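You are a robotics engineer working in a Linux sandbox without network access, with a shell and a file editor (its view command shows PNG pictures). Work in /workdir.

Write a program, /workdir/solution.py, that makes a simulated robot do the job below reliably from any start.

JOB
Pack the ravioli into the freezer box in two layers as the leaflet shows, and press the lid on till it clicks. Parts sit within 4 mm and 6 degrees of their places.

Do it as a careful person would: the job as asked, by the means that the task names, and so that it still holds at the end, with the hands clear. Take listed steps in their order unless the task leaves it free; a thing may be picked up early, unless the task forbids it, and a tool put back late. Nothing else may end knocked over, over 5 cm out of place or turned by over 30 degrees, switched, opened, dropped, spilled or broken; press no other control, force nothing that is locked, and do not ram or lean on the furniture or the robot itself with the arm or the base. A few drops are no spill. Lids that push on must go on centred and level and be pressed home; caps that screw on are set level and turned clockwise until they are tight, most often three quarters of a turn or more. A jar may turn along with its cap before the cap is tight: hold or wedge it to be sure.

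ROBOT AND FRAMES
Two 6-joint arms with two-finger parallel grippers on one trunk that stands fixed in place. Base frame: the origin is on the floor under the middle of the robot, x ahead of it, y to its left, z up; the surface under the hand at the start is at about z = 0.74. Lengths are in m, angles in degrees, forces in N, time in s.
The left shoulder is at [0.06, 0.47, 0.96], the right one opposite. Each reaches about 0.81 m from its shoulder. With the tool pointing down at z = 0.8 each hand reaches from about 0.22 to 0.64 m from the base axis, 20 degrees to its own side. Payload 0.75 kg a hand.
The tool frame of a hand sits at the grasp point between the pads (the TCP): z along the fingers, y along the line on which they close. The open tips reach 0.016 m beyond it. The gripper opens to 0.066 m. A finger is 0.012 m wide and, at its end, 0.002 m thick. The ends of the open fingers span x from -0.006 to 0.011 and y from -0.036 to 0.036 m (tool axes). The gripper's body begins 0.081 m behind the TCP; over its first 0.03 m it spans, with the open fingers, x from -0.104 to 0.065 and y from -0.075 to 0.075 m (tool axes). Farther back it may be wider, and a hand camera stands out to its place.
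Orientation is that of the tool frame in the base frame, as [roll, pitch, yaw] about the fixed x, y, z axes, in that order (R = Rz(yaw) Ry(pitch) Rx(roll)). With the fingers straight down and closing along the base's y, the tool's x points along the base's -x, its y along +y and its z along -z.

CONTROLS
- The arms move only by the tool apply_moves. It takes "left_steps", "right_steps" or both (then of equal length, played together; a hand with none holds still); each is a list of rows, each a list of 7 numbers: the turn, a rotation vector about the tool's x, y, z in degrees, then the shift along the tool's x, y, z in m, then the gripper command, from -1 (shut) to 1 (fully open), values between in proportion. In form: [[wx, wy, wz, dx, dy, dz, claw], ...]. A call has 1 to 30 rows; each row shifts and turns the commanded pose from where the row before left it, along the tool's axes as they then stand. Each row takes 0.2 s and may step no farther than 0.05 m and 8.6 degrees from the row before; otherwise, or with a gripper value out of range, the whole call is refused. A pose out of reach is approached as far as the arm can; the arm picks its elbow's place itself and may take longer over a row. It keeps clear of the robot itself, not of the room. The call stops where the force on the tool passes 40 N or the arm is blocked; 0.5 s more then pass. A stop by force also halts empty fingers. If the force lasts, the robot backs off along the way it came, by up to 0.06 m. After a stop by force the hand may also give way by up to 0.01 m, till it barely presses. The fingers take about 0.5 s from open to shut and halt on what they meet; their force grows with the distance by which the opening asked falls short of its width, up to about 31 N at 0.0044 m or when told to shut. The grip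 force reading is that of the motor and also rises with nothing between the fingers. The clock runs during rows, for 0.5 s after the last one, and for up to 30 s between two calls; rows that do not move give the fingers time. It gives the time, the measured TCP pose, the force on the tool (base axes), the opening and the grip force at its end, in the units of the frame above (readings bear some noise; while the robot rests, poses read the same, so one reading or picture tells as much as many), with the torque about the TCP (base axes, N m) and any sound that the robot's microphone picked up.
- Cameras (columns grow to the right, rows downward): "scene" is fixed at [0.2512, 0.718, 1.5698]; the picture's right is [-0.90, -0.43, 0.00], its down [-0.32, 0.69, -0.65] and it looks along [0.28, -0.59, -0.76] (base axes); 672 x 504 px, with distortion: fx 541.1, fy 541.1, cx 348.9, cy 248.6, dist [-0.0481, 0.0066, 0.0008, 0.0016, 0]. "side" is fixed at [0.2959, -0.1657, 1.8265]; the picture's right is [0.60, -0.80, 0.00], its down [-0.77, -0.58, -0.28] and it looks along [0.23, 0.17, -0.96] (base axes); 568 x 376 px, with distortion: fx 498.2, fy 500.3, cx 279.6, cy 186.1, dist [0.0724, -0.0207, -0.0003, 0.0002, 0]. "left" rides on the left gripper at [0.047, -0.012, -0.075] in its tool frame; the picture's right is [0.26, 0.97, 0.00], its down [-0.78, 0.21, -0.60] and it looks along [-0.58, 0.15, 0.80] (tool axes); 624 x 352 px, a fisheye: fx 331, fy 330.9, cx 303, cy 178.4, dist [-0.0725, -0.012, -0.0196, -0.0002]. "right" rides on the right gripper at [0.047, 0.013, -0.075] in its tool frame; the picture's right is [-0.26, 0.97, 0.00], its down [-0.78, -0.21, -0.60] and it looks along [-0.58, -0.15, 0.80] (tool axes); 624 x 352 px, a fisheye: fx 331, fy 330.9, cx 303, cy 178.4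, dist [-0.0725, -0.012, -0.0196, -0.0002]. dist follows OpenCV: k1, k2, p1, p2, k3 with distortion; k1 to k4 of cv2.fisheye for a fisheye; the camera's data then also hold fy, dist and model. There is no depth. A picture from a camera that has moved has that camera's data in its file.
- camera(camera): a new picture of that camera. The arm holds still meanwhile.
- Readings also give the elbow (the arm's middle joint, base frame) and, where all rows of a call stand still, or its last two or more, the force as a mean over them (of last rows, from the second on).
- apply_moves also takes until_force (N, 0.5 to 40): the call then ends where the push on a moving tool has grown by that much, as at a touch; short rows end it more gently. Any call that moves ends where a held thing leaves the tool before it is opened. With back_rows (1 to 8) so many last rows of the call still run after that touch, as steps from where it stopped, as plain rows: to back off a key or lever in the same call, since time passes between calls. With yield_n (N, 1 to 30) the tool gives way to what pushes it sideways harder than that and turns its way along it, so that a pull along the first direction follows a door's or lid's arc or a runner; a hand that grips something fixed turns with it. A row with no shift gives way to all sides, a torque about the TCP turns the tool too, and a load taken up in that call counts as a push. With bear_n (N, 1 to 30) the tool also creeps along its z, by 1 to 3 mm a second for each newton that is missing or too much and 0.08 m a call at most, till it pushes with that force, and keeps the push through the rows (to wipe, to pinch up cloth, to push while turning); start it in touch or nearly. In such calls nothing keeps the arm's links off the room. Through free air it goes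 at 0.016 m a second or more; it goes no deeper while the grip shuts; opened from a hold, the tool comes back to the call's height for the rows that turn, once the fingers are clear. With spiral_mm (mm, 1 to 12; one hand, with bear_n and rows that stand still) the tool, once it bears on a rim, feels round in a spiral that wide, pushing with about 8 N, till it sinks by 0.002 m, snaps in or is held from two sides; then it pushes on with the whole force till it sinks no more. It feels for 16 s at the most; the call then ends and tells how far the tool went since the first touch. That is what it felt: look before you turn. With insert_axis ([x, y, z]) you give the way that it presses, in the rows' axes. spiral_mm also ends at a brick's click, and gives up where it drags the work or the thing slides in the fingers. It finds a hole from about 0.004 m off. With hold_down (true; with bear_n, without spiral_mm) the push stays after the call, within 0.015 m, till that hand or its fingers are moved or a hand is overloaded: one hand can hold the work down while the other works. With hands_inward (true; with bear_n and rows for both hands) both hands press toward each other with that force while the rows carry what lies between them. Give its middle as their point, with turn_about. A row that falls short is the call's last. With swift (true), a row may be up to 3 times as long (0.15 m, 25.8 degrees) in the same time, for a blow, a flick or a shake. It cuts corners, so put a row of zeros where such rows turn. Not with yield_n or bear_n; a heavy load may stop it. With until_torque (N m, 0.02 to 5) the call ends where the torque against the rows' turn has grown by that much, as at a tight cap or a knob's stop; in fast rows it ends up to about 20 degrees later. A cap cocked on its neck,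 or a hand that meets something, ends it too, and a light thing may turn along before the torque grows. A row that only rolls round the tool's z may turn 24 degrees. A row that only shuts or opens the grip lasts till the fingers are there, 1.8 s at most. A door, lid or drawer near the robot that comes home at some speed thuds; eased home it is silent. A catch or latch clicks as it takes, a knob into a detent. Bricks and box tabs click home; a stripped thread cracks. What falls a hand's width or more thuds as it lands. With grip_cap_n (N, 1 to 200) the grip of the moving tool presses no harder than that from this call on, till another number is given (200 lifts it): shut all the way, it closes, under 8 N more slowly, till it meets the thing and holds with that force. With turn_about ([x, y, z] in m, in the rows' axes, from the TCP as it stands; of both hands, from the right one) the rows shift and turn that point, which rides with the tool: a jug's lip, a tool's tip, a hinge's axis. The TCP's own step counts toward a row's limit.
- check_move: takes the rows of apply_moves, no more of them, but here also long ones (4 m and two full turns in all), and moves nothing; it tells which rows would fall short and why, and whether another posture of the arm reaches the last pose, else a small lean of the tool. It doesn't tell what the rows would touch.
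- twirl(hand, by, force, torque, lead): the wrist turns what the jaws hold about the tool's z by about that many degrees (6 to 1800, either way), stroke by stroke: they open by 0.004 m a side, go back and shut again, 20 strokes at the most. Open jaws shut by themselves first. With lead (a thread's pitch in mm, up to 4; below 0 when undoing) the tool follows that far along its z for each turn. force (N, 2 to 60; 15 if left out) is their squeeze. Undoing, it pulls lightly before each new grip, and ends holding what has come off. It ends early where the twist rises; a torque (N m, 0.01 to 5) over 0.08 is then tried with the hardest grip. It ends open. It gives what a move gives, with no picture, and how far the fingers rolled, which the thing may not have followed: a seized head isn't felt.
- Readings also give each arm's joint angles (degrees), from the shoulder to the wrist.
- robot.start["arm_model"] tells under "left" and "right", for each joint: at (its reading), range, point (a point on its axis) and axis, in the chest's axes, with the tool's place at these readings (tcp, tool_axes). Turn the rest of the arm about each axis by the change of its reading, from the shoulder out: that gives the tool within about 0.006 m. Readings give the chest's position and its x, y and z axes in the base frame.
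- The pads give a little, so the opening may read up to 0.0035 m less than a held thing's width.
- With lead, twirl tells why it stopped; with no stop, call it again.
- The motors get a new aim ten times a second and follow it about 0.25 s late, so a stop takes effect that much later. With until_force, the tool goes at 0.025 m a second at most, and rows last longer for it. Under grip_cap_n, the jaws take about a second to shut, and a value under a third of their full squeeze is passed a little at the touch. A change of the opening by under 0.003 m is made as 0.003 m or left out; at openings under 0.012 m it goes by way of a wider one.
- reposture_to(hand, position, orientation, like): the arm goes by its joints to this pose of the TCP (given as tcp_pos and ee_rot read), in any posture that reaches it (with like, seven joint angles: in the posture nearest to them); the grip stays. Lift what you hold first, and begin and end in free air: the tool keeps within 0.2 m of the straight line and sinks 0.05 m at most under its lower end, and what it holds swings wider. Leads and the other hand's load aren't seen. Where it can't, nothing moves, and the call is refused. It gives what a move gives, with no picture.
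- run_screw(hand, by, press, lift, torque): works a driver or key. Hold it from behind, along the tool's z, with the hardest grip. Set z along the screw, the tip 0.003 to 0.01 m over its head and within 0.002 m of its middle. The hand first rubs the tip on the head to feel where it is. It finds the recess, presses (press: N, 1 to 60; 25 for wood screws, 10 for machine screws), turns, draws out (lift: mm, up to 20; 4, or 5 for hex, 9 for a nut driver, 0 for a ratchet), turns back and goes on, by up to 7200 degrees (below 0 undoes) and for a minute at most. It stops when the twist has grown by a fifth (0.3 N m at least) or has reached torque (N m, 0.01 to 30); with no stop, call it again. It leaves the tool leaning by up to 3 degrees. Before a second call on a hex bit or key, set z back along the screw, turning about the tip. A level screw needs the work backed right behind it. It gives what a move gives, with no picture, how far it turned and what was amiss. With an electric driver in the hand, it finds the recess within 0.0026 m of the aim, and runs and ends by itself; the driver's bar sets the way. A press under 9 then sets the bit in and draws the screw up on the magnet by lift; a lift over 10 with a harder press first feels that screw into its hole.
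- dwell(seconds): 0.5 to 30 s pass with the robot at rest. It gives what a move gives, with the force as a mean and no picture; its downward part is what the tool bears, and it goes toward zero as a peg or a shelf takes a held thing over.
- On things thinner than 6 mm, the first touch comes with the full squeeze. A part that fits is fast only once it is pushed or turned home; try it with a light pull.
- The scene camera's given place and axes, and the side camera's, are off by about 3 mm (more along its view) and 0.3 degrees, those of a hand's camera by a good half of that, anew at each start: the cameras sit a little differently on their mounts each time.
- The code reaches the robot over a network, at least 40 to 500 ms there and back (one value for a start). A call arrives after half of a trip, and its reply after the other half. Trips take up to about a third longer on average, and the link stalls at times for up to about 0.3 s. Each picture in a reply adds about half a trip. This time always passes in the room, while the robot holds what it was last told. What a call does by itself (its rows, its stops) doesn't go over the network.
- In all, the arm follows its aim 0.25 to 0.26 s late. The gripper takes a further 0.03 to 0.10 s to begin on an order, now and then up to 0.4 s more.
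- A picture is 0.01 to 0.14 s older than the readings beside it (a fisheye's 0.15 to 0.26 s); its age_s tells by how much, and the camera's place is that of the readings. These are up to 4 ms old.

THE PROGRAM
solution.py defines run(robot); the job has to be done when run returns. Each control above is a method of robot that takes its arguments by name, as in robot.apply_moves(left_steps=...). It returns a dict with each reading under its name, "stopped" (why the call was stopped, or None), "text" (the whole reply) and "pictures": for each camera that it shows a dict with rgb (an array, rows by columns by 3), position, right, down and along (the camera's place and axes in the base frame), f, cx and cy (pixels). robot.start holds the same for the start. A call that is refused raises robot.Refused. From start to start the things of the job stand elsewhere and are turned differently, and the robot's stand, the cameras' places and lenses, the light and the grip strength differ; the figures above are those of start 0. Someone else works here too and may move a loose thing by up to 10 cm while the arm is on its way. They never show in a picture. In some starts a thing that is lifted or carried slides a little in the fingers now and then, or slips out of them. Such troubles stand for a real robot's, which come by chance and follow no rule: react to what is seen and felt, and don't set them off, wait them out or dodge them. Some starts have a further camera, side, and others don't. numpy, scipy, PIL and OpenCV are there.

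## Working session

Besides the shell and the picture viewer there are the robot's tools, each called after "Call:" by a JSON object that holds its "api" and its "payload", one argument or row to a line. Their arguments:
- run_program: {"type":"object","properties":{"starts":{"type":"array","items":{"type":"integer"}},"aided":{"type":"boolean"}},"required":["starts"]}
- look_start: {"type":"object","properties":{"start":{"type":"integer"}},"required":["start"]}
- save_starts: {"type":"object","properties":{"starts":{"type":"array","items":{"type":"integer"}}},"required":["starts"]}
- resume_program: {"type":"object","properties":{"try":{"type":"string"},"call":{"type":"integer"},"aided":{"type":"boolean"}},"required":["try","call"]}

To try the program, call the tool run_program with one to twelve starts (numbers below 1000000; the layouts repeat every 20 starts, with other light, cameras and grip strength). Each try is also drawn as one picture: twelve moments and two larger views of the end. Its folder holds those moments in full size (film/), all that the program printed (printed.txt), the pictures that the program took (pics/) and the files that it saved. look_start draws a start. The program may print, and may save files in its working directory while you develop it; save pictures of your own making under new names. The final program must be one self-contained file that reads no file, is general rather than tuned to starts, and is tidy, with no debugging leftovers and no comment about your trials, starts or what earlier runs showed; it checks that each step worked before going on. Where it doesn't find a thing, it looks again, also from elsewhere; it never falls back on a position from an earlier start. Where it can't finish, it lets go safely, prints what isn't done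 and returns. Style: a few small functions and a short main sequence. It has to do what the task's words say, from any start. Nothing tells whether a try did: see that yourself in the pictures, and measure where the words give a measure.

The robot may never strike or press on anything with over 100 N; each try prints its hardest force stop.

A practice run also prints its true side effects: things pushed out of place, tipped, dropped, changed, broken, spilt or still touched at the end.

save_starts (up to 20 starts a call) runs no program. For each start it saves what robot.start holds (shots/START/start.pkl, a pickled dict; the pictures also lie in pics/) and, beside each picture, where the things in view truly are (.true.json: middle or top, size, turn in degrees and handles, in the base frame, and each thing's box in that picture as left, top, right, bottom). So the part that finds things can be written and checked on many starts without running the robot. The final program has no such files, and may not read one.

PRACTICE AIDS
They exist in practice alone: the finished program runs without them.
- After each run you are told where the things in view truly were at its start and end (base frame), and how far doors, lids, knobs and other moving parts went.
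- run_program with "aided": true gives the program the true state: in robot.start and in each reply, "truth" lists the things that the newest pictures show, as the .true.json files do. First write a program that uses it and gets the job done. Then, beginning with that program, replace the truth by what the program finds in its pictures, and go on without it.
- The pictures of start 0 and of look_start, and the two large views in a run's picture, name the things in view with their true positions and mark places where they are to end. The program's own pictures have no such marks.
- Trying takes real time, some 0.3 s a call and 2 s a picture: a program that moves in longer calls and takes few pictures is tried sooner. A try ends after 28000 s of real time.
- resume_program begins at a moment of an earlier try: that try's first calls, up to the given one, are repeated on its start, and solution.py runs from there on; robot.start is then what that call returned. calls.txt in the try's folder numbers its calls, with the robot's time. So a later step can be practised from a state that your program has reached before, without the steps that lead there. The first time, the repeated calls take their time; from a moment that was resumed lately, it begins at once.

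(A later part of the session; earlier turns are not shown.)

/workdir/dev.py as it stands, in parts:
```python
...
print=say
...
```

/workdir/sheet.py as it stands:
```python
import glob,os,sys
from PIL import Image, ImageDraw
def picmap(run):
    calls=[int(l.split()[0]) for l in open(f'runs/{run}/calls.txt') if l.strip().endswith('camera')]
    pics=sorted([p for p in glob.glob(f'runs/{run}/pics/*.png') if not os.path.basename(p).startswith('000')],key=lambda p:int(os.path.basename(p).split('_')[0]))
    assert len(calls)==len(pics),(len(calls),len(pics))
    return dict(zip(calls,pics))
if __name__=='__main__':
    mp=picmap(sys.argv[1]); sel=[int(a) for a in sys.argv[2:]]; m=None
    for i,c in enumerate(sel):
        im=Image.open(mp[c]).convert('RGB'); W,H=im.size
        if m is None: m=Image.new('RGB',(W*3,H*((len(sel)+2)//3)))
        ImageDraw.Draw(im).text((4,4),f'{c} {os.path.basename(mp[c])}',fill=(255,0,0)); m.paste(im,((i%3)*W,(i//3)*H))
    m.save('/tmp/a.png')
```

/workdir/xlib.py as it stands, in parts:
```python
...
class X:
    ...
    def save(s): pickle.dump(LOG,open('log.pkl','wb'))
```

View /workdir/runs/040_start238/film.png

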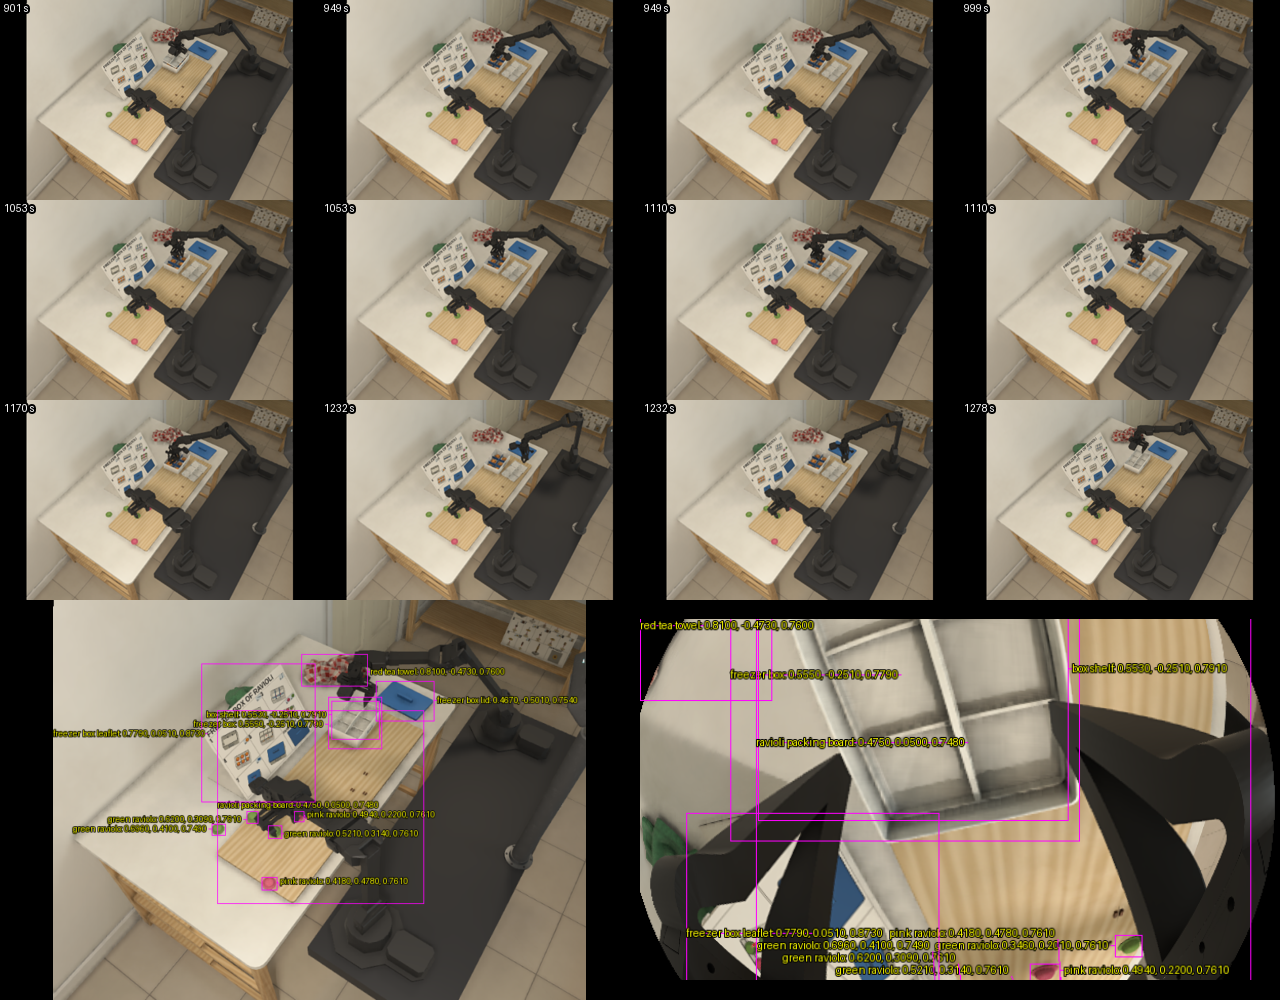

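```bash
cd /workdir && cat runs/040_start238/dev.txt | cut -c1-170 | sed -n '150,400p' | grep -v "^      mv" ; python sheet.py 040_start238 39 44 58 63 126 131 ; sed -n '/^def dome_grasps/,/^def pack_raviolo/p' src/e_job.py
```

```text
   spot#126 box  [ 546.1 -236.1  751.9] t[-0.  0.] y94.0 [0.75] inn[0.1 0.5 0.1] v0.6  E[ 0.1 -0.2  0.3  3.   2.4  2.7]
   spot#126 orange raviolo  [ 507.  -239.7  754.1] t[3.  0.7] y96.6 [1.0] inn[ 0.  -0.   0.1] v0.4 
misfit orange raviolo [-0.8  7.3 -1.8] t[ 0.5 -3.1] y2.6
   spot#128 orange raviolo  [ 507.  -239.9  754.4] t[3.  0.1] y96.9 [1.0] inn[-0.  -0.3  0.3] v0.4 
   grip#129 right 0.0400 {} -> w 0.0415 F 0.1 at [ 508.4 -239.6  819.5] hd 3.9 lean -17.1 roll 0.2
   spot#131 orange raviolo  [ 506.9 -239.9  754.6] t[ 2.8 -0.8] y97.4 [0.82] inn[-0.1 -0.1  0.2] v0.4 
   grip#133 right 0.0000 {'grip_cap_n': 3} -> w 0.0274 F 1.7 at [ 509.4 -237.9  769.2] hd 4.7 lean -17.0 roll 0.3
   !! call 134 stopped: stopped in row 4 (right hand): the held thing left the tool; the commanded pose is now the measured one
the orange raviolo slipped out of the fingers
   grip#135 right 0.0153 {} -> w 0.0149 F 0.1 at [ 511.1 -236.5  792.1] hd 4.8 lean -16.4 roll 0.5
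   grip#137 right 0.0660 {} -> w 0.066 F 0.1 at [ 508.  -237.2  843.9] hd 4.8 lean -17.8 roll 0.1
   spot#140 box  [ 546.2 -236.2  751.9] t[-0.  0.] y94.3 [0.87] inn[-0.1 -0.2 -0.2] v0.8  E[ 0.1 -0.2  0.2  3.   2.4  2.7]
   spot#142 orange raviolo  [ 506.6 -239.1  754.1] t[2.2 0.4] y97.6 [1.0] inn[-1.3 -2.7 -1.8] v0.5 
   spot#143 box  [ 546.2 -236.   752. ] t[-0.  0.] y94.1 [0.77] inn[-0.   0.2  0.3] v0.6  E[ 0.1 -0.2  0.2  3.   2.4  2.7]
   spot#143 orange raviolo  [ 506.6 -239.1  754.1] t[3. 0.] y97.9 [1.0] inn[ 0.  -0.1  0. ] v0.4 
misfit orange raviolo [-0.3  7.7 -1.9] t[-0.2 -3. ] y3.8
   spot#145 orange raviolo  [ 506.7 -239.1  754.4] t[ 2.9 -0.1] y98.0 [1.0] inn[ 0.1 -0.   0.2] v0.4 
   grip#146 right 0.0400 {} -> w 0.0389 F 0.1 at [ 508.3 -238.5  819.2] hd 3.6 lean -17.4 roll 0.3
   spot#148 orange raviolo  [ 506.6 -239.1  754.7] t[ 3.7 -1. ] y98.3 [0.87] inn[-0.1  0.   0.4] v0.4 
   grip#150 right 0.0000 {'grip_cap_n': 3} -> w 0.0317 F 3.5 at [ 507.  -238.8  764.5] hd 4.6 lean -17.1 roll -0.1
   hand#152 orange raviolo sc 0.66 d[-0.1 -0.3 -0.8] r[ 0.  -0.1  0. ]
   hand#152 orange raviolo sc 0.82 d[ 0.5 -0.5 -2.4] r[ 0.1 -0.5  0. ]
   hand#154 orange raviolo sc 0.74 d[-0.1 -0.1  0.2] r[0. 0. 0.]
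   hand#154 orange raviolo sc 0.78 d[-0.3 -0.2  0.9] r[ 0. -2.  0.]
   spot#154 box  [ 545.9 -236.1  752.2] t[-0.  0.] y93.9 [0.74] inn[-0.7 -0.2  0.3] v0.5  E[ 0.1 -0.2  0.2  3.   2.3  2.7]
at [ 0.7 -0.3  3.2] t[-1.9 -0. ] y4.1
   grip#159 right 0.0387 {} -> w 0.0389 F 0.0 at [ 514.4 -237.2  768.1] hd 4.2 lean -17.0 roll 0.2
   grip#161 right 0.0660 {} -> w 0.0658 F 0.1 at [ 515.2 -237.1  833.7] hd 4.3 lean -16.6 roll 0.3
   spot#162 box  [ 545.8 -236.   752.2] t[-0.  0.] y93.9 [0.76] inn[-0.4  0.   0. ] v0.5  E[ 0.1 -0.2  0.3  3.   2.3  2.7]
   spot#162 orange raviolo  [ 514.4 -238.   755.9] t[0. 0.] y98.1 [1.0] inn[ 0.2 -0.5 -0.4] v0.4 
misfit orange raviolo [ 0.2 -0.5 -0.3] t[-0. -0.] y4.1
   spot#164 orange raviolo  [ 575.1 -169.7  755.9] t[ 0. -0.] y96.6 [1.0] inn[16.7  2.4 -0.6] v0.4 
   spot#165 box  [ 545.8 -235.8  752.2] t[-0.  0.] y94.2 [0.73] inn[-1.4  0.5  0.2] v0.5  E[ 0.1 -0.2  0.2  3.1  2.3  2.4]
   spot#165 orange raviolo  [ 575.4 -169.6  755.7] t[ 0. -0.] y96.4 [1.0] inn[ 0.1  0.  -0.5] v0.4 
misfit orange raviolo [ 1.8 -2.4 -0.5] t[-0. -0.] y2.2
   spot#167 orange raviolo  [ 575.7 -169.5  755.5] t[ 0. -0.] y96.3 [1.0] inn[ 0.4 -0.1 -0.4] v0.4 
   grip#168 right 0.0400 {} -> w 0.0408 F 0.0 at [ 576.4 -170.4  823.8] hd -127.7 lean -17.1 roll -0.4
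   spot#170 orange raviolo  [ 575.8 -169.5  755.5] t[-0. -0.] y96.1 [0.93] inn[ 0.3 -0.2  0.1] v0.3 
   grip#173 right 0.0000 {'grip_cap_n': 3} -> w 0.0307 F 3.7 at [ 575.8 -169.3  768.8] hd -127.8 lean -17.3 roll -0.1
   hand#175 orange raviolo sc 0.61 d[ 0.7 -0.4 -0.4] r[ 0. -0.  0.]
   hand#175 orange raviolo sc 0.74 d[ 1.1 -0.6 -1.3] r[ 0.1 -2.1  0. ]
   hand#177 orange raviolo sc 0.79 d[ 0.2 -0.2  0.2] r[0. 0. 0.]
   hand#177 orange raviolo sc 0.81 d[ 0.1 -0.4  0.5] r[0.1 0.2 0. ]
   spot#177 box  [ 545.9 -235.6  752.3] t[-0.  0.] y94.3 [0.62, 0.62, 0.24, 0.21, 0.32, 0.19, 0.63, 0.16, 0.09, 0.26] inn[0.1 0.4 0.3] v0.5  E[ 0.1 -0.2  0.2  3.   2.2  2
at [ 0.5 -0.2  5.9] t[2.  1.7] y1.8
   grip#181 right 0.0380 {} -> w 0.0379 F 0.0 at [ 574.6 -171.2  774.1] hd -128.1 lean -17.1 roll -0.1
   grip#183 right 0.0660 {} -> w 0.066 F 0.1 at [ 574.2 -171.1  837.4] hd -128.2 lean -16.5 roll -0.2
   spot#184 box  [ 545.9 -235.6  752.3] t[-0.  0.] y94.3 [0.73] inn[ 0.  -0.   0.2] v0.5  E[ 0.1 -0.2  0.2  3.   2.2  2.4]
   spot#184 orange raviolo  [ 573.8 -170.   756. ] t[ 0. -0.] y95.9 [1.0] inn[ 0.4  0.9 -0.5] v0.5 
misfit orange raviolo [ 1.3 -0.8 -0.2] t[-0.1 -0. ] y1.6
   spot#186 orange raviolo  [ 506. -176.  756.] t[0. 0.] y97.1 [1.0] inn[11.1  4.  -0.5] v0.5 
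   spot#187 box  [ 545.8 -235.5  752.3] t[-0.1  0. ] y94.2 [0.67, 0.66, 0.41, 0.66, 0.56, 0.35, 0.47, 0.15, 0.15, 0.29] inn[0.3 0.6 0.2] v0.5  E[ 0.1 -0.2  0.2  3.   2.2 
   spot#187 orange raviolo  [ 506.  -176.   755.8] t[0. 0.] y97.4 [1.0] inn[-0.  -0.  -0.4] v0.4 
misfit orange raviolo [ 0.2  3.3 -0.5] t[-0.  -0.1] y3.2
   spot#189 orange raviolo  [ 505.8 -176.1  755.7] t[0. 0.] y97.5 [1.0] inn[-0.2 -0.3 -0.3] v0.4 
   grip#190 right 0.0400 {} -> w 0.0408 F 0.1 at [ 509.4 -176.3  823.4] hd -40.6 lean -16.8 roll -0.1
   spot#192 orange raviolo  [ 505.8 -176.1  755.6] t[0. 0.] y97.7 [0.81] inn[-0.1 -0.1 -0.2] v0.3 
   grip#197 right 0.0000 {'grip_cap_n': 3} -> w 0.031 F 3.2 at [ 508.1 -174.6  767.9] hd -40.3 lean -17.0 roll 0.0
   hand#199 orange raviolo sc 0.70 d[ 1.  -0.5 -0.4] r[0.1 0.  0. ]
   hand#199 orange raviolo sc 0.80 d[ 1.4 -0.7 -1.5] r[0.1 0.9 0. ]
   hand#201 orange raviolo sc 0.75 d[ 0.2 -0.1  0.2] r[0. 0. 0.]
   hand#201 orange raviolo sc 0.76 d[ 0.1 -0.2  0.9] r[ 0.  -1.1  0. ]
   spot#201 box  [ 544.3 -235.6  752.3] t[-0.1  0. ] y94.9 [0.6, 0.69, 0.19, 0.17, 0.39, 0.19, 0.18, 0.06, 0.23, 0.14] inn[-1.4 -0.2  0.3] v0.5  E[ 0.1 -0.3  0.2  3.1  2.
at [ 0.7 -0.   5. ] t[ 0.7 -0.7] y3.4
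   grip#207 right 0.0380 {} -> w 0.0379 F 0.1 at [ 509.9 -176.   772.5] hd -40.0 lean -17.0 roll 0.2
   grip#209 right 0.0660 {} -> w 0.066 F 0.1 at [ 510.2 -177.1  835.5] hd -39.9 lean -17.1 roll -0.0
   spot#210 box  [ 544.4 -235.6  752.4] t[-0.1  0. ] y94.9 [0.59, 0.6, 0.16, 0.48, 0.3, 0.6, 0.24, 0.11, 0.37, 0.3] inn[ 0.1 -0.   0.2] v0.4  E[ 0.1 -0.2  0.2  3.1  2.2  
   spot#210 orange raviolo  [ 507.1 -175.6  756.1] t[0. 0.] y98.1 [1.0] inn[-0.   0.2 -0.4] v0.5 
misfit orange raviolo [ 0.9 -0.  -0.2] t[-0.  -0.1] y3.2
   spot#213 orange raviolo  [ 579.5 -295.4  756.2] t[-0.  0.] y96.5 [1.0] inn[ 6.1  0.1 -0.4] v0.5 
   spot#214 box  [ 543.6 -235.6  752.4] t[-0.1  0. ] y94.4 [0.66, 0.67, 0.34, 0.55, 0.18, 0.69, 0.19, 0.42, 0.22, 0.18] inn[-1.4  0.2  0.3] v0.5  E[ 0.1 -0.2  0.2  3.   2
   spot#214 orange raviolo  [ 579.5 -295.4  756. ] t[-0.  0.] y96.2 [1.0] inn[-0.  -0.  -0.3] v0.4 
misfit orange raviolo [-0.4  0.8 -0.4] t[-0. -0.] y1.8
   spot#216 orange raviolo  [ 516.  -301.   756.2] t[0. 0.] y96.8 [1.0] inn[ 6.2  2.3 -0.3] v0.4 
   spot#217 box  [ 543.6 -235.7  752.4] t[-0.1  0. ] y94.4 [0.64, 0.65, 0.65, 0.14, 0.51, 0.26, 0.44, 0.28, 0.33, 0.16] inn[ 0.  -0.2  0.3] v0.4  E[ 0.2 -0.2  0.1  3.   2
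   spot#217 orange raviolo  [ 516.  -301.   756.2] t[0. 0.] y97.1 [1.0] inn[ 0.1  0.  -0.1] v0.4 
misfit orange raviolo [-1.   0.5 -0.3] t[-0.  -0.1] y2.7
   spot#219 shelf  [ 387.8 -243.6  751.8] t[-0.  0.] y86.1 [0.9] inn[-4.6  4.1 -0.4] v0.7  E[ 0.2 -0.2  0.1  3.   2.3  2.9]
   spot#221 shelf  [ 387.7 -243.6  751.5] t[0. 0.] y86.1 [0.78] inn[-0.2  0.  -0.5] v0.6  E[ 0.2 -0.2  0.   3.   2.3  2.9]
   spot#223 shelf  [ 387.6 -243.6  751.4] t[ 0. -0.] y86.1 [0.75] inn[-0.1  0.  -0.4] v0.6  E[ 0.2 -0.2  0.   3.   2.4  2.9]
   grip#225 right 0.0000 {'grip_cap_n': 31} -> w 0.0034 F 20.3 at [ 386.8 -244.1  761.4] hd 85.8 lean 0.2 roll 0.0
   hand#227 shelf sc 0.59 d[-0.1 -0.2  0.4] r[ 0.1 -0.  -0. ]
   hand#227 shelf sc 0.59 d[-0.4 -0.3  0.6] r[ 0.2 -0.  -0.1]
   hand#229 shelf sc 0.59 d[ 0.1 -0.   0.1] r[-0. -0.  0.]
   hand#229 shelf sc 0.58 d[ 0.4 -0.   0.1] r[ 0. -0.  0.]
   spot#229 box  [ 543.6 -235.6  752.4] t[-0.  0.] y94.4 [0.68, 0.68, 0.68, 0.49, 0.47, 0.68, 0.56, 0.33, 0.52, 0.18] inn[-0.4  0.7 -2.1] v2.0  E[ 0.2 -0.1  0.   3.   2.3
   hand#231 shelf sc 0.39 d[-0.   0.1  0.2] r[-0.  -0.4  0.1]
   hand#231 shelf sc 0.42 d[1.1 0.1 0.2] r[-0.  -0.9  0.2]
   grip#240 right 0.0154 {} -> w 0.0154 F 0.0 at [ 537.6 -241.   784.3] hd -265.7 lean -0.6 roll 0.8
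   grip#242 right 0.0660 {} -> w 0.0658 F 0.1 at [ 538.9 -238.8  879.2] hd -265.4 lean -0.3 roll 0.3
   spot#243 box  [ 543.8 -235.5  752.3] t[-0.1  0. ] y94.6 [0.78] inn[-0.9 -1.1 -0.7] v0.6  E[ 0.1 -0.2 -0.   3.1  2.2  2.8]
True
END clock 1277.4
def dome_grasps(raviolo, leans, cost=lambda hand: 0):
    """Costs and poses of the hand on a raviolo's dome, with the tips' lower corners clear of its flange."""
    hands = [hand_at(raviolo.pose[:3, 3] + UP * max(0.0075, 0.0038 + lean / 8000), heading, lean)
             for heading, lean in product(range(0, 360, 10), leans)]
    return [(cost(hand), inv(raviolo.base) @ hand) for hand in hands]


def resting(arm, place, heading, lean):
    """The pose of the hand that has the lowest edge of the held raviolo at the height of a place."""
    hand = hand_at((0, 0, 0), heading, lean)
    return frame(place - (hand @ arm.held)[:3, 3] + UP * 0.023 * norm((hand @ arm.held)[:2, 2])) @ hand


def stock(arm):
    """The middle of the left half of the board, where the ravioli lie."""
    return arm.board @ frame((0.03, 0.31, 0))


def stand_by(arm):
    survey(arm, stock(arm), 0, 0.23)


def ferry(arm, raviolo, relay):
    """Bring a raviolo from the left half of the board to the place that both hands reach."""
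    outward = bearing(relay - arm.shoulder)

    def awkward(hand):  # at the board's edge, both fingers should be equally far from it
        depths = np.clip([inset(arm, hand @ frame((0, side, 0))) for side in (-0.035, 0.035)], -0.02, 0.02)
        lean = np.degrees(np.arcsin(-hand[2, 0]))
        return (abs(depths[0] - depths[1]) / 0.01 + abs(lean / 17 - 1) + abs(arm.twist(hand)) / 90
                + 2 * arm.strain(hand_at(relay, outward, lean)))

    if not arm.load:
        find(arm, raviolo)
        grasps = dome_grasps(raviolo, LEANS, lambda hand: abs(hand[2, 0] + 0.45) + abs(arm.twist(hand)) / 20)
        approach(arm, raviolo, raised(choose_grasp(arm, raviolo, grasps), 0.07) @ frame((0.02, 0, 0)))
        pick(arm, raviolo, dome_grasps(raviolo, LEANS, awkward))
        lift(arm)
    hands = [resting(arm, relay + UP * 0.002, outward + swing, lean)
             for swing, lean in product((-15, 0, 15), range(0, 46, 3))]
    goal = easiest(arm, [(6 * norm((hand @ arm.held)[:2, 2]), [hand], hand) for hand in hands])
    arm.travel(raised(goal, 0.02))
    arm.move(goal, speed=0.04)
    let_go(arm, 0.02, 0.04)
    stand_by(arm)


def cell_heading(arm, box, cell):
    """The heading, in the box's frame, at which a hand that leans back is clear of a cell's walls."""
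    corner = abs(cell[0]) > 0.031
    inward, swings = bearing(-np.sign(cell) * (corner, 1, 0)), range(-9, 10, 3) if corner else range(-30, 31, 5)
    return inward + easiest(arm, [(abs(swing) / 18, [box.pose @ hand_at(cell, inward + swing, LEAN)], swing)
                                  for swing in swings])


def cell_grasp(arm, raviolo):
    """A grasp on a raviolo that lies in a cell: high, and drawn towards the cell's middle, to clear its walls."""
    box = raviolo.box
    x, y, z = place = apply(inv(box.pose), raviolo.pose[:3, 3])
    cell = np.array((0.062 * round(x / 0.062), 0.032 * np.sign(y), z))
    tips = place + np.clip(0.7 * (cell - place), -0.003, 0.003) + UP * max(0.0075, raviolo.place[2, 3] + 0.011 - z)
    return inv(raviolo.base) @ box.pose @ hand_at(tips, cell_heading(arm, box, cell), LEAN)


def lay_raviolo(arm, raviolo):
    """Put a raviolo into its cell. It is let go just above the floor, so that the fingers don't drag its flange."""
    box, cell = raviolo.box, raviolo.place[:3, 3] - raviolo.drift
    heading = cell_heading(arm, box, cell)

    def aim(height):
        return resting(arm, cell + UP * height, heading, LEAN)

    if not arm.load:
        grasps = dome_grasps(raviolo, [LEAN], lambda hand: half_turns(hand, box.pose @ hand_at(cell, heading)) / 2)
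        pick(arm, raviolo, [(0, cell_grasp(arm, raviolo))] if raviolo.inside(raviolo.pose) else grasps)
        lift(arm)
    approach(arm, box, aim(0.062 - cell[2]))
    arm.move(box.pose @ aim(0.024), speed=0.04)
    arm.ease(box.pose @ aim(0.0037))
    note("at", show(frame(-cell) @ inv(box.pose) @ arm.pose @ arm.held))
    release(arm, raviolo, 0.007, 0.065)


def relay_place(left, right):
    """A place on the board that both hands reach, as far behind the dividers' stands as they easily do."""
    def reach(spot):
        return max(norm(spot - left.shoulder), norm(spot - right.shoulder) + 0.045)

    lines = [apply(left.board, [(x, y, 0) for y in np.linspace(-0.1, 0.06, 17)]) for x in (-0.02, -0.03, -0.04)]
    spots = [min(line, key=reach) for line in lines]
    return next((spot for spot in spots if reach(spot) < 0.68), spots[-1])


def pack_raviolo(left, right, raviolo):Traceback (most recent call last):
  File "/workdir/sheet.py", line 9, in <module>
    mp=picmap(sys.argv[1]); sel=[int(a) for a in sys.argv[2:]]; m=None
  File "/workdir/sheet.py", line 6, in picmap
    assert len(calls)==len(pics),(len(calls),len(pics))
           ^^^^^^^^^^^^^^^^^^^^^
AssertionError: (199, 70)
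```

View /tmp/a.png

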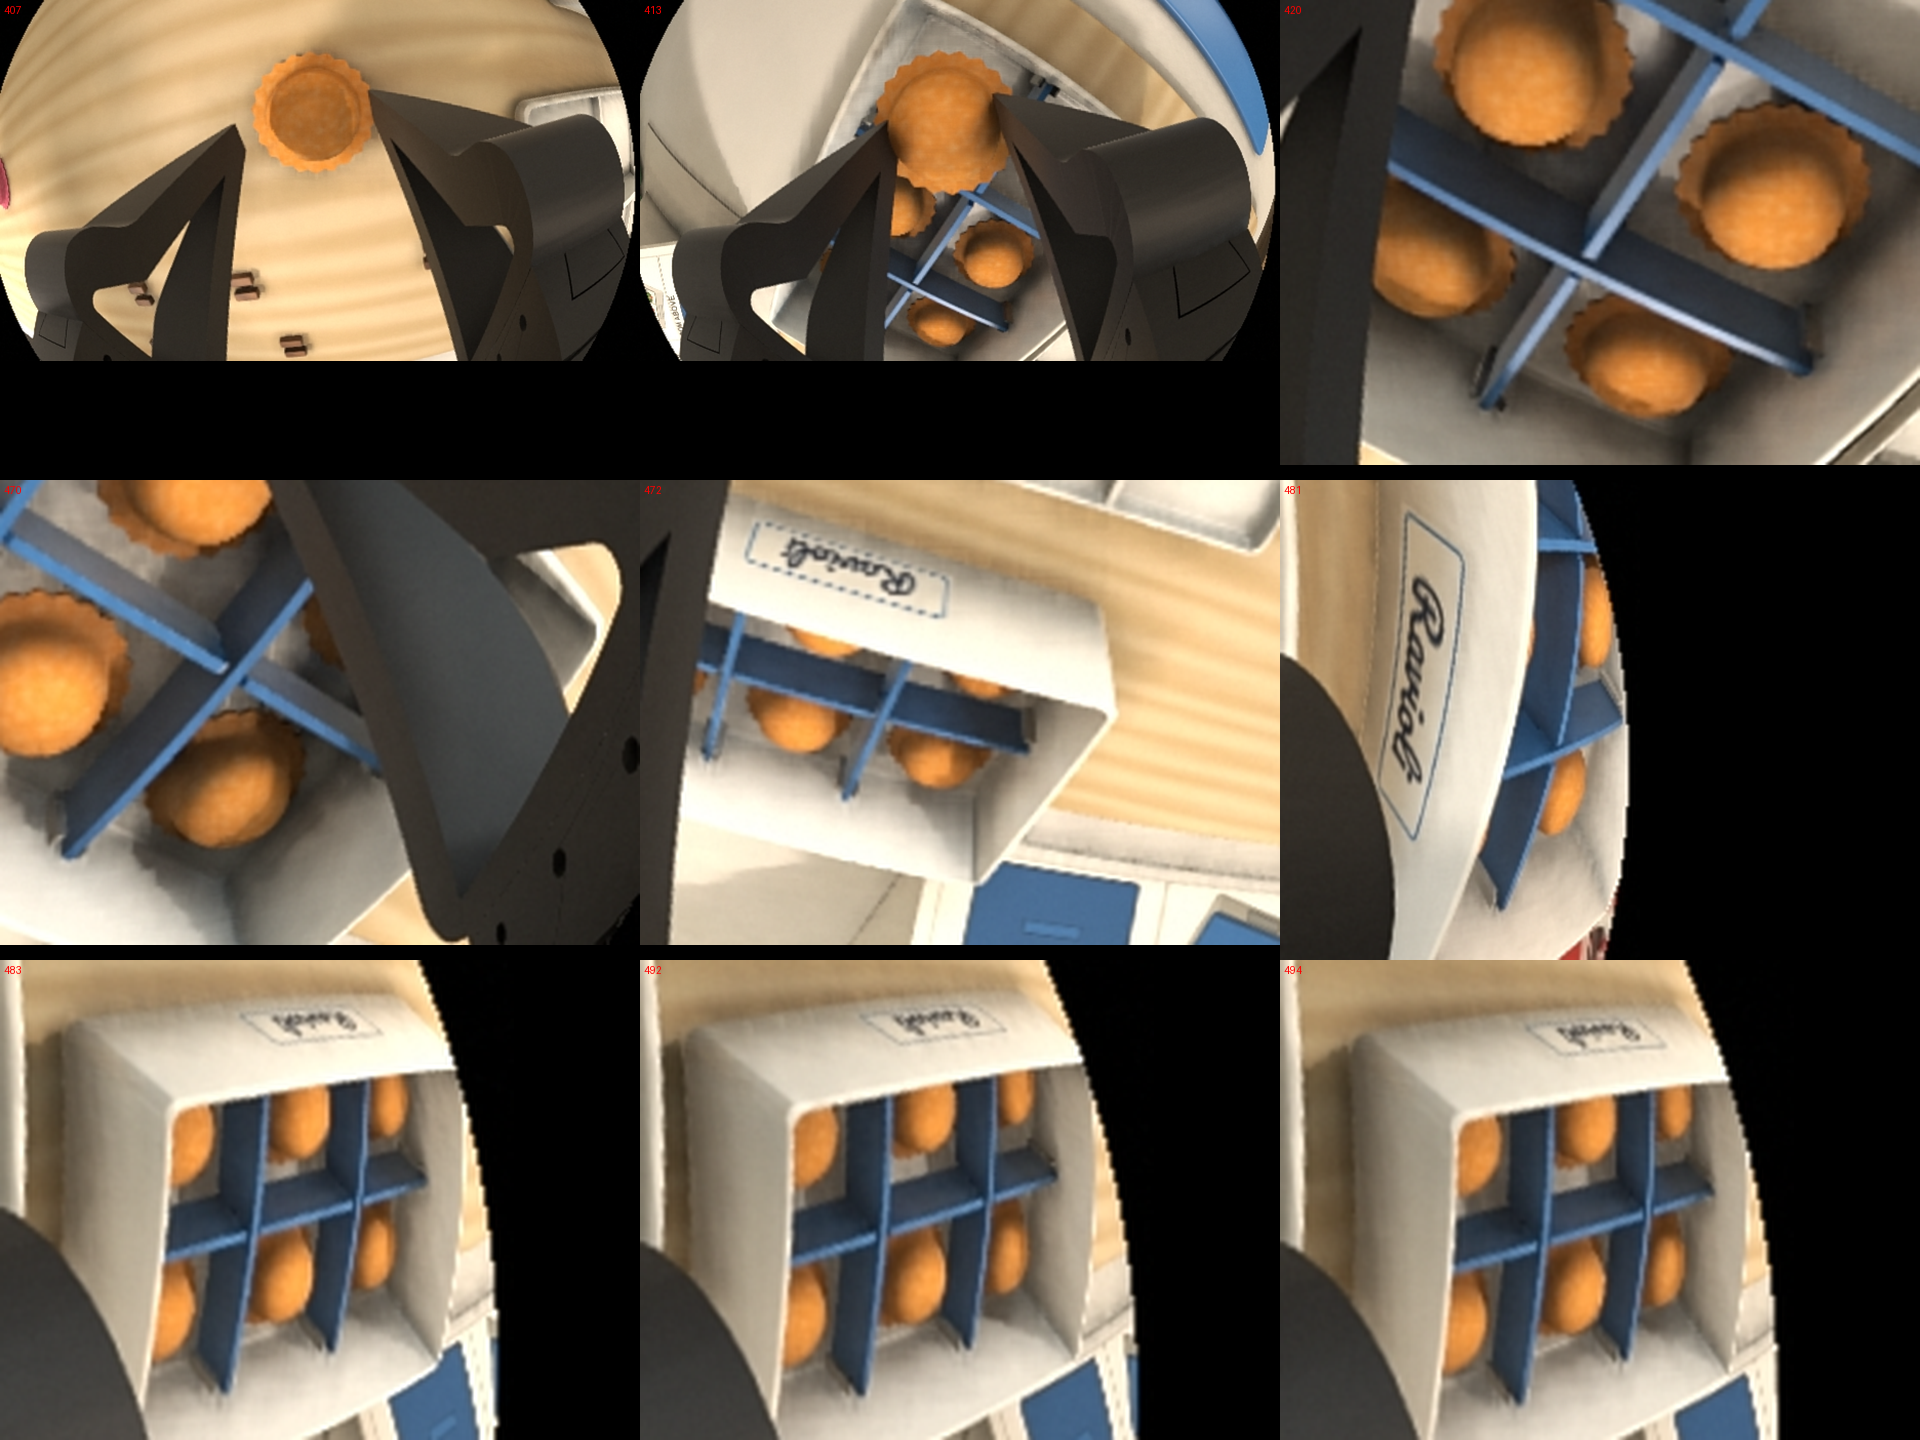

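```bash
cd /workdir && ls runs/040_start238/pics | grep png | head -80 | tr '\n' ' '; python - <<'E'
from PIL import Image, ImageDraw
import glob
fs=sorted(glob.glob('runs/040_start238/pics/*right.png'))
print(len(fs))
sel=fs[8:24]
W=Image.new('RGB',(624*4//1,352*4))
for i,f in enumerate(sel):
    im=Image.open(f).convert('RGB'); ImageDraw.Draw(im).text((4,4),f.split('/')[-1],fill=(255,0,0))
    W.paste(im,((i%4)*624,(i//4)*352))
W.resize((1996,1126)).save('/tmp/a.png')
E
```

```text
547_right.png 554_right.png 555_right.png 557_right.png 560_right.png 568_right.png 570_right.png 579_right.png 582_right.png 583_right.png 585_right.png 588_right.png 599_right.png 601_right.png 602_right.png 605_right.png 608_right.png 617_right.png 619_right.png 620_right.png 622_right.png 625_right.png 634_right.png 636_right.png 637_right.png 639_right.png 643_right.png 652_right.png 654_right.png 655_right.png 657_right.png 660_right.png 669_right.png 671_right.png 672_right.png 674_right.png 677_right.png 687_right.png 689_right.png 690_right.png 692_right.png 695_right.png 699_right.png 701_right.png 709_right.png 711_right.png 712_right.png 714_right.png 717_right.png 722_right.png 724_right.png 732_right.png 734_right.png 735_right.png 737_right.png 740_right.png 747_right.png 749_right.png 758_right.png 761_right.png 762_right.png 764_right.png 765_right.png 768_right.png 770_right.png 772_right.png 776_right.png 778_right.png 780_right.png 792_right.png 70
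```

View /tmp/a.png

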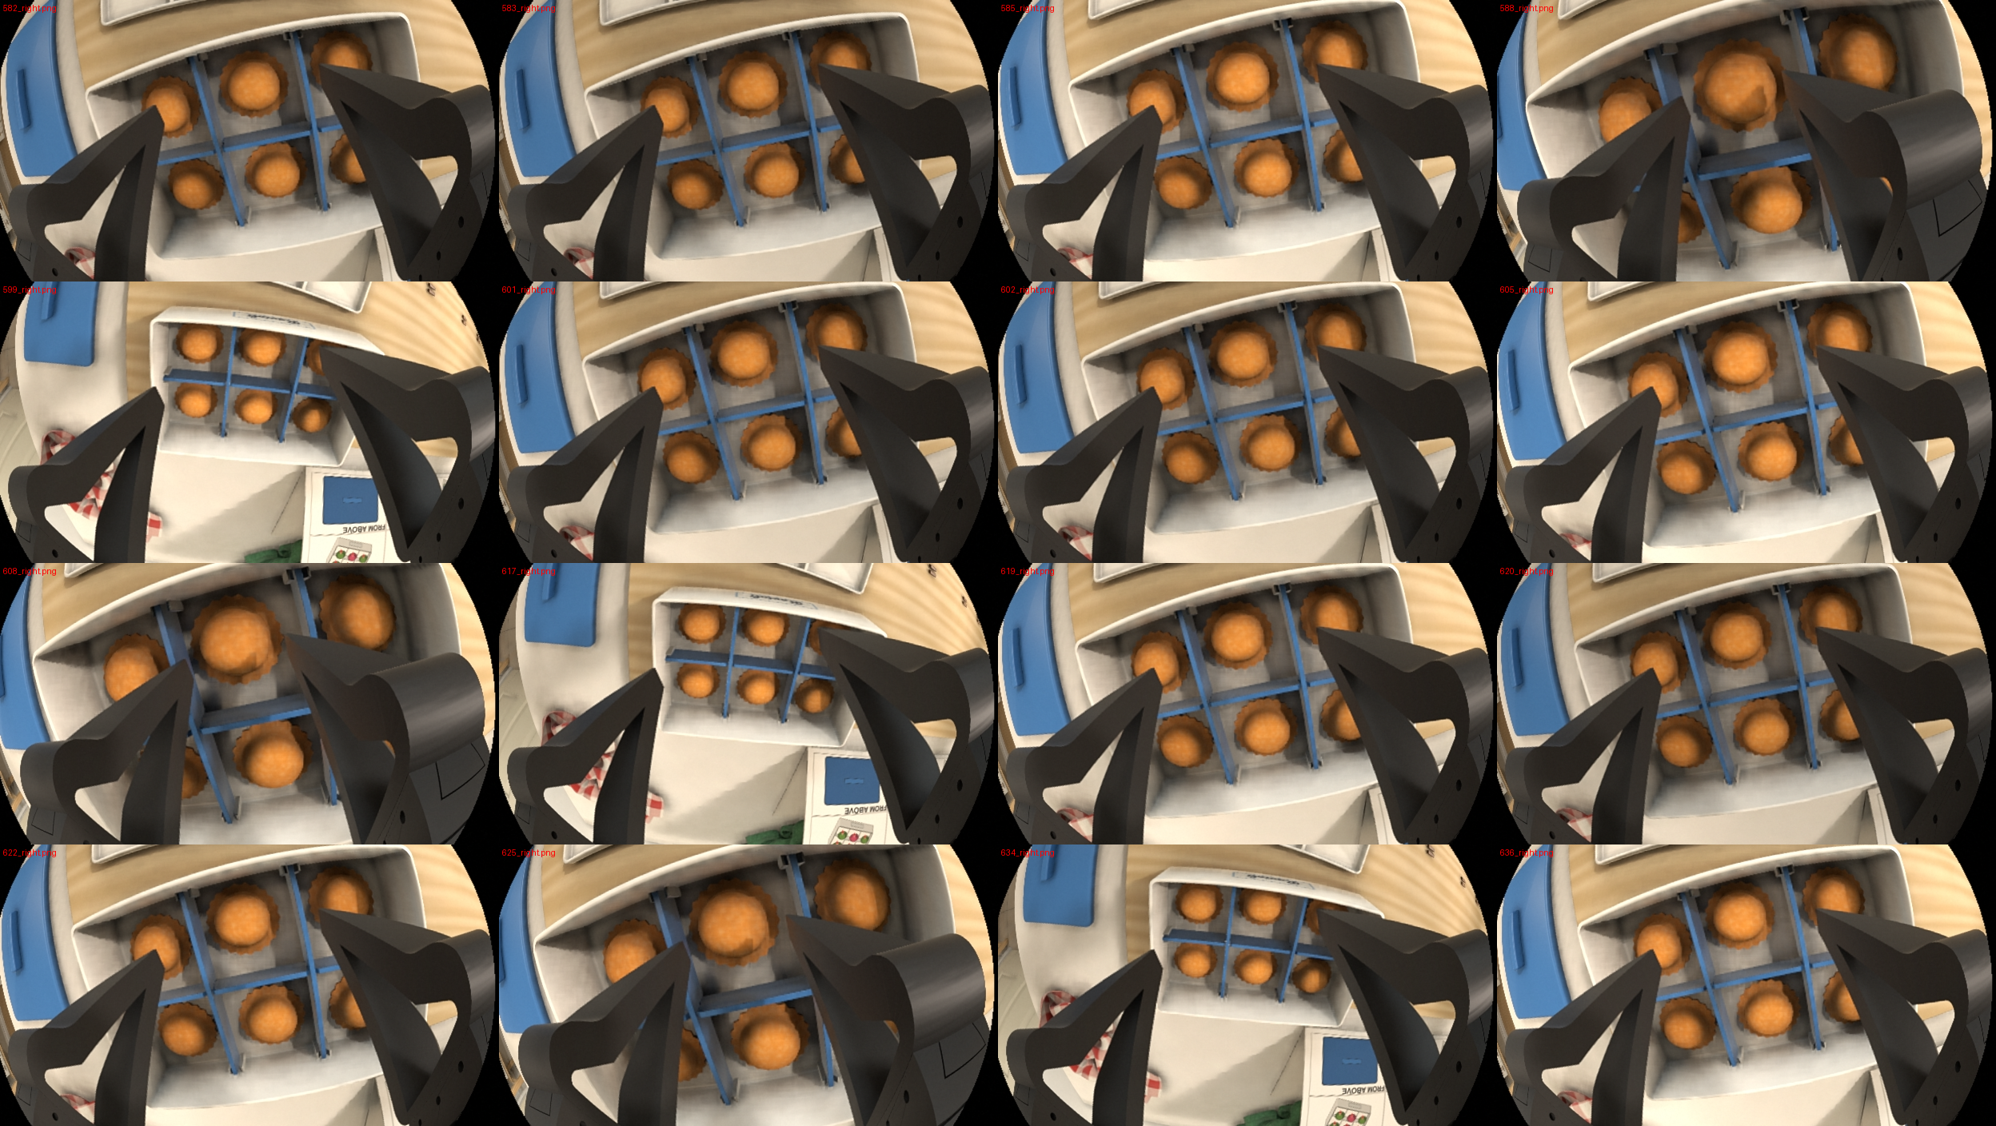

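```bash
cd /workdir && sed -n '/^class Part/,/^def find/p' src/d_*.py | head -90; sed -n '/^def pick/,/^def release/p' src/d_*.py; sed -n '/^def park/,/^def bring_box/p' src/e_job.py; sed -n '/^def fit_shelf/,$p' src/e_job.py; grep -n "slipped" src/*.py
```

```text
class Part(Thing):
    """A thing that has its place in or on the box."""

    def __init__(self, shape, pose, box, place, span=0.13):
        self.box, self.place, self.packed, self.jolted = box, place, False, False
        self.tolerance, self.drift = 0.002 if shape.round else TOLERANCE, np.zeros(3)
        super().__init__(box.arm, shape, pose, span)

    def inside(self, pose):
        return (abs(apply(inv(self.box.pose), pose[:3, 3])) < BOX.size / 2)[:2].all()

    def floor(self, pose):
        return self.box.pose[2, 3] + self.place[2, 3] if self.inside(pose) else super().floor(pose)

    def lies_flat(self, pose):
        """A divider may stick in its guides."""
        return not self.shape.thin if self.inside(pose) else super().lies_flat(pose)

    def may_be_at(self, pose):
        """What lies elsewhere in the box is packed already."""
        return self.shape.broad or not self.inside(pose) or gap(self.shape, pose, self.pose) < 0.032

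    @property
    def misfit(self):
        return inv(self.box.pose @ self.place) @ self.pose

    def is_home(self):
        off = self.misfit
        note("misfit", self.shape.name, show(off))
        shift = off[:2, 3] * (0.5 if self.shape.thin else 1, 1)  # the guides hide a divider's ends
        askew = not self.shape.round and abs(wrap(yaw_of(off), 180)) > 4
        return norm(shift) < self.tolerance and abs(off[2, 3]) < 0.003 and norm(off[:2, 2]) < 0.07 and not askew


def gap(shape, pose, other):
    """How far the corners of a thing lie apart between two poses; height counts half."""
    corners = np.zeros((1, 3)) if shape.round else shape.parts[0]
    return norm((apply(pose, corners) - apply(other, corners)) * (1, 1, 0.5), axis=1).max()


def find_board(robot):
def pick(arm, thing, grasps, goals=None):
    """Close in on a thing, looking twice on the way, and grip it: a raviolo gently, and inside its flange."""
    grasp = choose_grasp(arm, thing, grasps, goals)
    approach(arm, thing, raised(grasp, 0.055))
    if thing.shape.round:
        arm.grip(0.04)
    approach(arm, thing, raised(grasp, 0.018))
    thing.failed_grasps.append(grasp)
    arm.ease(thing.base @ grasp, 0.0015, 3)
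    arm.grip(0, grip_cap_n=3 if thing.shape.round else 31)
    if not 0.5 * thing.shape.hold < arm.width < thing.shape.hold + 0.002:
        raise Trouble(f"the {thing.shape.name} was not gripped")
    thing.failed_grasps, thing.dropped = [], False
    off = inv(arm.pose) @ thing.pose @ grasp  # the pads square the thing up, all but this much in their plane
    arm.load, arm.held = thing, frame(off[:3, 3] * (1, 0, 1), R=turn(rotvec(off[:3, :3]) * (0, 1, 0))) @ inv(grasp)
    if thing.shape.round:
        arm.held[1, 3] = 0


def lift(arm):
    arm.move(raised(arm.pose, 0.03), speed=0.04)
    look(arm)


def let_go(arm, room=0.02, rise=0.06):
    """Open by this much, draw the fingers up, and open them fully."""
    if arm.load:
        arm.unload()
    arm.grip(arm.width + room)
    arm.move(raised(arm.pose, rise), speed=0.06)
    arm.grip(OPEN)


def set_down(arm, pose, height=None):
    """Carry the held thing to a free place, high up or at this height."""
    goal = pose @ inv(arm.held)
    if height is None:
        arm.travel(raised(goal, 0.02))
    else:
        arm.move(raised(arm.pose, height), raised(goal, height), speed=0.07)
    arm.move(goal, speed=0.025, until_force=12)
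    let_go(arm)


def park(arm, part):
    """Lay the lid on the table beside the board, or the shelf at the board's front, out of the box's way."""
    spot = frame((-0.03, -0.545, TABLE_Z - BOARD_Z)) if part.shape is LID else frame((-0.095, -0.295, 0), 90)
    rests = [arm.board @ spot @ frame(yaw=yaw) for yaw in (0, 180)]
    if not arm.load:
        find(arm, part)
        pick(arm, part, rib_grasps(0.014), rests)
    set_down(arm, easiest(arm, [(0, [rest @ inv(arm.held)], rest) for rest in rests]))


def bring_box(arm, box):
def fit_shelf(arm, shelf):
    """Lower the shelf onto the dividers. White on white, it is checked by how deep it goes."""
    if shelf.packed:
        return
    if not arm.load:
        find(arm, shelf)
    place = take(arm, shelf, rib_grasps(0.011))
    goal = nestle(arm, shelf.box.pose @ place, 1, 0.009) @ inv(arm.held)
    lower(arm, raised(goal, 0.008), until_force=12)
    arm.ease(raised(goal, 0.005), tries=2)
    lower(arm, goal, until_force=12)
    shelf.packed = True
    let_go(arm, 0.012, 0.09)
    look_at(arm, shelf.box)


def close_lid(arm, lid):
    """Set the lid on the box and press it till it clicks."""
    if "snap" in arm.heard:
        return
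    if not arm.load:
        find(arm, lid)
    place = take(arm, lid, rib_grasps(0.014, leans=(-5, 0, 5)))
    goal = nestle(arm, lid.box.pose @ place, -1, 0.0055) @ inv(arm.held)
    arm.move(raised(goal, -0.002), speed=0.02, until_force=6)
    for force in (17, 21, 26):
        if "snap" not in arm.heard:
            press(arm, force)
    press(arm, 2)
    if "snap" not in arm.heard:
        raise Trouble("the lid did not click")
    let_go(arm, 0.02, 0.1)


def press(arm, force):
    """Bear down, along the line on which the soft shoulder and elbow give way, so that the hand doesn't skid."""
    soft = arm.forward(arm.joints)[1][:3, 1:3]
    axis = -soft @ soft[2] @ arm.pose[:3, :3]
    arm.send(np.zeros((15, 6)), bear_n=force, insert_axis=[float(v) for v in axis / norm(axis)])


def cover(left, right, ravioli, fit_part, part):
    """Fit the shelf or the lid over a layer. A miss may have jolted the layer, so that is then checked first."""
    if right.load is part:
        for raviolo in ravioli:
            raviolo.put(part.box.pose @ raviolo.place)
            raviolo.jolted = True
        park(right, part)
    for raviolo in ravioli:
        if raviolo.jolted:
            pack_raviolo(left, right, raviolo)
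            raviolo.jolted = False
    fit_part(right, part)


src/c_arm.py:123:                raise Trouble(f"the {self.unload().shape.name} slipped out of the fingers")
```

```bash
cd /workdir && grep -n "dropped" src/*.py; sed -n '100,200p' src/c_arm.py
```

```text
src/c_arm.py:122:                self.load.dropped = True
src/d_skill.py:10:        self.arm, self.shape, self.span, self.failed_grasps, self.dropped = arm, shape, span, [], False
src/d_skill.py:36:        height, roll, pitch = ((0.6, 0.15, 0.15) if self.lies_flat(pose) and not self.dropped else
src/d_skill.py:37:                               (6, 12, 12) if self.shape.round else (20, 5, 15) if self.dropped else (6, 2, 3))
src/d_skill.py:235:    thing.failed_grasps, thing.dropped = [], False
    def path(self, start, goal, speed):
        """An eased straight path, a pose a row, that turns the wrist the way round that it can go."""
        swing = self.twist(goal) - self.twist(start) + wrap(bearing(self.stretch(goal)) - bearing(self.stretch(start)))
        tilt = rotvec(start[:3, :3].T @ turn(UP * np.radians(-swing)) @ goal[:3, :3])
        way = goal[:3, 3] - start[:3, 3]
        rows = max(norm(way) / (0.2 * speed), (abs(swing) + np.degrees(norm(tilt))) / min(5.0, 50 * speed))
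        count = np.arange(1, rows + (1.6 if rows > 1 else 1.01))
        steps = np.minimum(np.minimum(count, count[::-1]), 2.5)
        for t in np.cumsum(steps) / steps.sum():
            pose = frame(start[:3, 3] + t * way, R=turn(UP * np.radians(t * swing)) @ start[:3, :3] @ turn(t * tilt))
            stretch = self.stretch(pose)
            yield frame(stretch * min(0, REACH / norm(stretch) - 1)) @ pose

    def send(self, rows, **options):
        for k in range(0, len(rows), 30):
            steps = [[float(v) for v in (*row, self.claw)] for row in rows[k:k + 30]]
            try:
                self.take(self.robot.apply_moves(**{self.side + "_steps": steps}, **options))
            except self.robot.Refused as refusal:
                raise Trouble(f"a move was refused: {refusal}") from refusal
            stopped = self.reply["stopped"] or ""
            if self.load and (self.width < 0.4 * self.load.shape.hold or "left the tool" in stopped):
                self.load.dropped = True
                raise Trouble(f"the {self.unload().shape.name} slipped out of the fingers")
            if stopped and not options:
                raise Trouble(f"the {self.side} arm met something")

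    def unload(self):
        thing, self.load = self.load, None
        thing.put(self.pose @ self.held)
        thing.span = min(thing.span, 0.06)
        return thing

    def move(self, *goals, speed=0.13, gain=1.0, **options):
        """Go through the poses; a joint that reverses is given its dead band on top. Gives the joints' overshoot."""
        rows, start, joints, offsets = [], self.pose, self.joints, self.errors[:6]
        aim = self.forward(joints + self.slack * PLAY / 2)[0]
        for goal in goals:
            for pose in self.path(start, goal, speed):
                change = gain * (self.solve(pose @ inv(self.fingers), joints + offsets) - offsets - joints)
                joints, self.slack = joints + change, np.clip(self.slack + 22 * change / PLAY, -1, 1)
                step = inv(aim) @ (aim := self.forward(joints + self.slack * PLAY / 2)[0])
                rows.append(np.r_[np.degrees(rotvec(step[:3, :3])), step[:3, 3]])
            start = goal
        self.send(rows, **options)
        return self.joints - joints

    def travel(self, goal):
        """Go to a pose, over the top of everything unless it is close by."""
        ends = [self.pose, goal]
        if norm((goal - self.pose)[:2, 3]) < 0.025 and abs(self.twist(goal) - self.twist(self.pose)) < 20:
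            ends = []
        self.move(*[raised(T, CLEAR_Z - T[2, 3]) for T in ends if T[2, 3] < CLEAR_Z], goal)

    def miss(self, goal):
        """How far the hand is from a pose: height counts less, and a degree as much as 1.5 mm."""
        pose = self.pose
        return max(norm((goal - pose)[:3, 3] * (1, 1, 0.6)), 0.085 * norm(rotvec(pose[:3, :3].T @ goal[:3, :3])))

    def ease(self, goal, within=0.0009, tries=10):
        """Go slowly to a pose, and correct what the soft joints have left, a little less strictly each time."""
        self.move(goal, speed=0.04)
        for k in range(tries):
            if self.push > 12:
                raise Trouble(f"something holds the {self.side} hand up")
            if self.miss(goal) > within + 0.00008 * k:
                overshoot = self.move(goal, gain=0.85)
                self.slack = np.clip(self.slack - 2 * overshoot / PLAY, -1, 1)

    def grip(self, opening, **options):
        self.claw = 2 * opening / OPEN - 1 if opening < OPEN - 0.005 else 1
        self.send(np.zeros((2, 6)), **options)

    def view(self):
        time.sleep(0.3)  # a picture is older than its readings, so the arm must have been at rest
        picture = self.robot.camera(camera=self.side)["pictures"][self.side]
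        self.joints = self.solve(camera_pose(picture) @ inv(self.mount), self.joints)
        self.covariance[:12, :12] += 0.0003 * ERRORS
        if self.width > OPEN - 0.001:
            self.mount_errors += mount_error(View(picture, self.mount), self.width)
        view = hand_view(picture, frame(np.median(self.mount_errors or [(0, 0, 0)], axis=0)) @ self.mount, self.width)
        view.pose = self.pose @ inv(TIP) @ view.pose
        return view


def hand_view(picture, mount, width):
    """A view in the tool frame. Dark patches count as unseen only at the fingers and the lens's rim."""
    view = View(picture, mount)
    tip, root = product((-3, 11), (-1, 3), [17]), product((-48, 36), (-1, 85), [-64])
    finger = np.array([*tip, *root]) / 1000 + (0, width / 2, 0)
    rows, columns = np.indices(view.unseen.shape)
    rim = np.hypot(columns - picture["cx"], rows - picture["cy"]) > 0.9 * picture["f"]
    view.unseen &= rim | view.cover([finger, finger * (1, -1, 1)], np.eye(4))
    return view


def mount_error(view, width):
    """How far the camera sits off its place, from the open fingertips in a view in the tool frame; [] if unclear."""
    corners, tips = np.array([(0.0085, -width / 2, 0.016), (0.0085, width / 2, 0.016)]), []
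    for corner, pixel in zip(corners, view.project(corners)):
        outward = view.project(corner + np.array([3, -3 * np.sign(corner[1]), 10]) * 1e-4) - pixel
```

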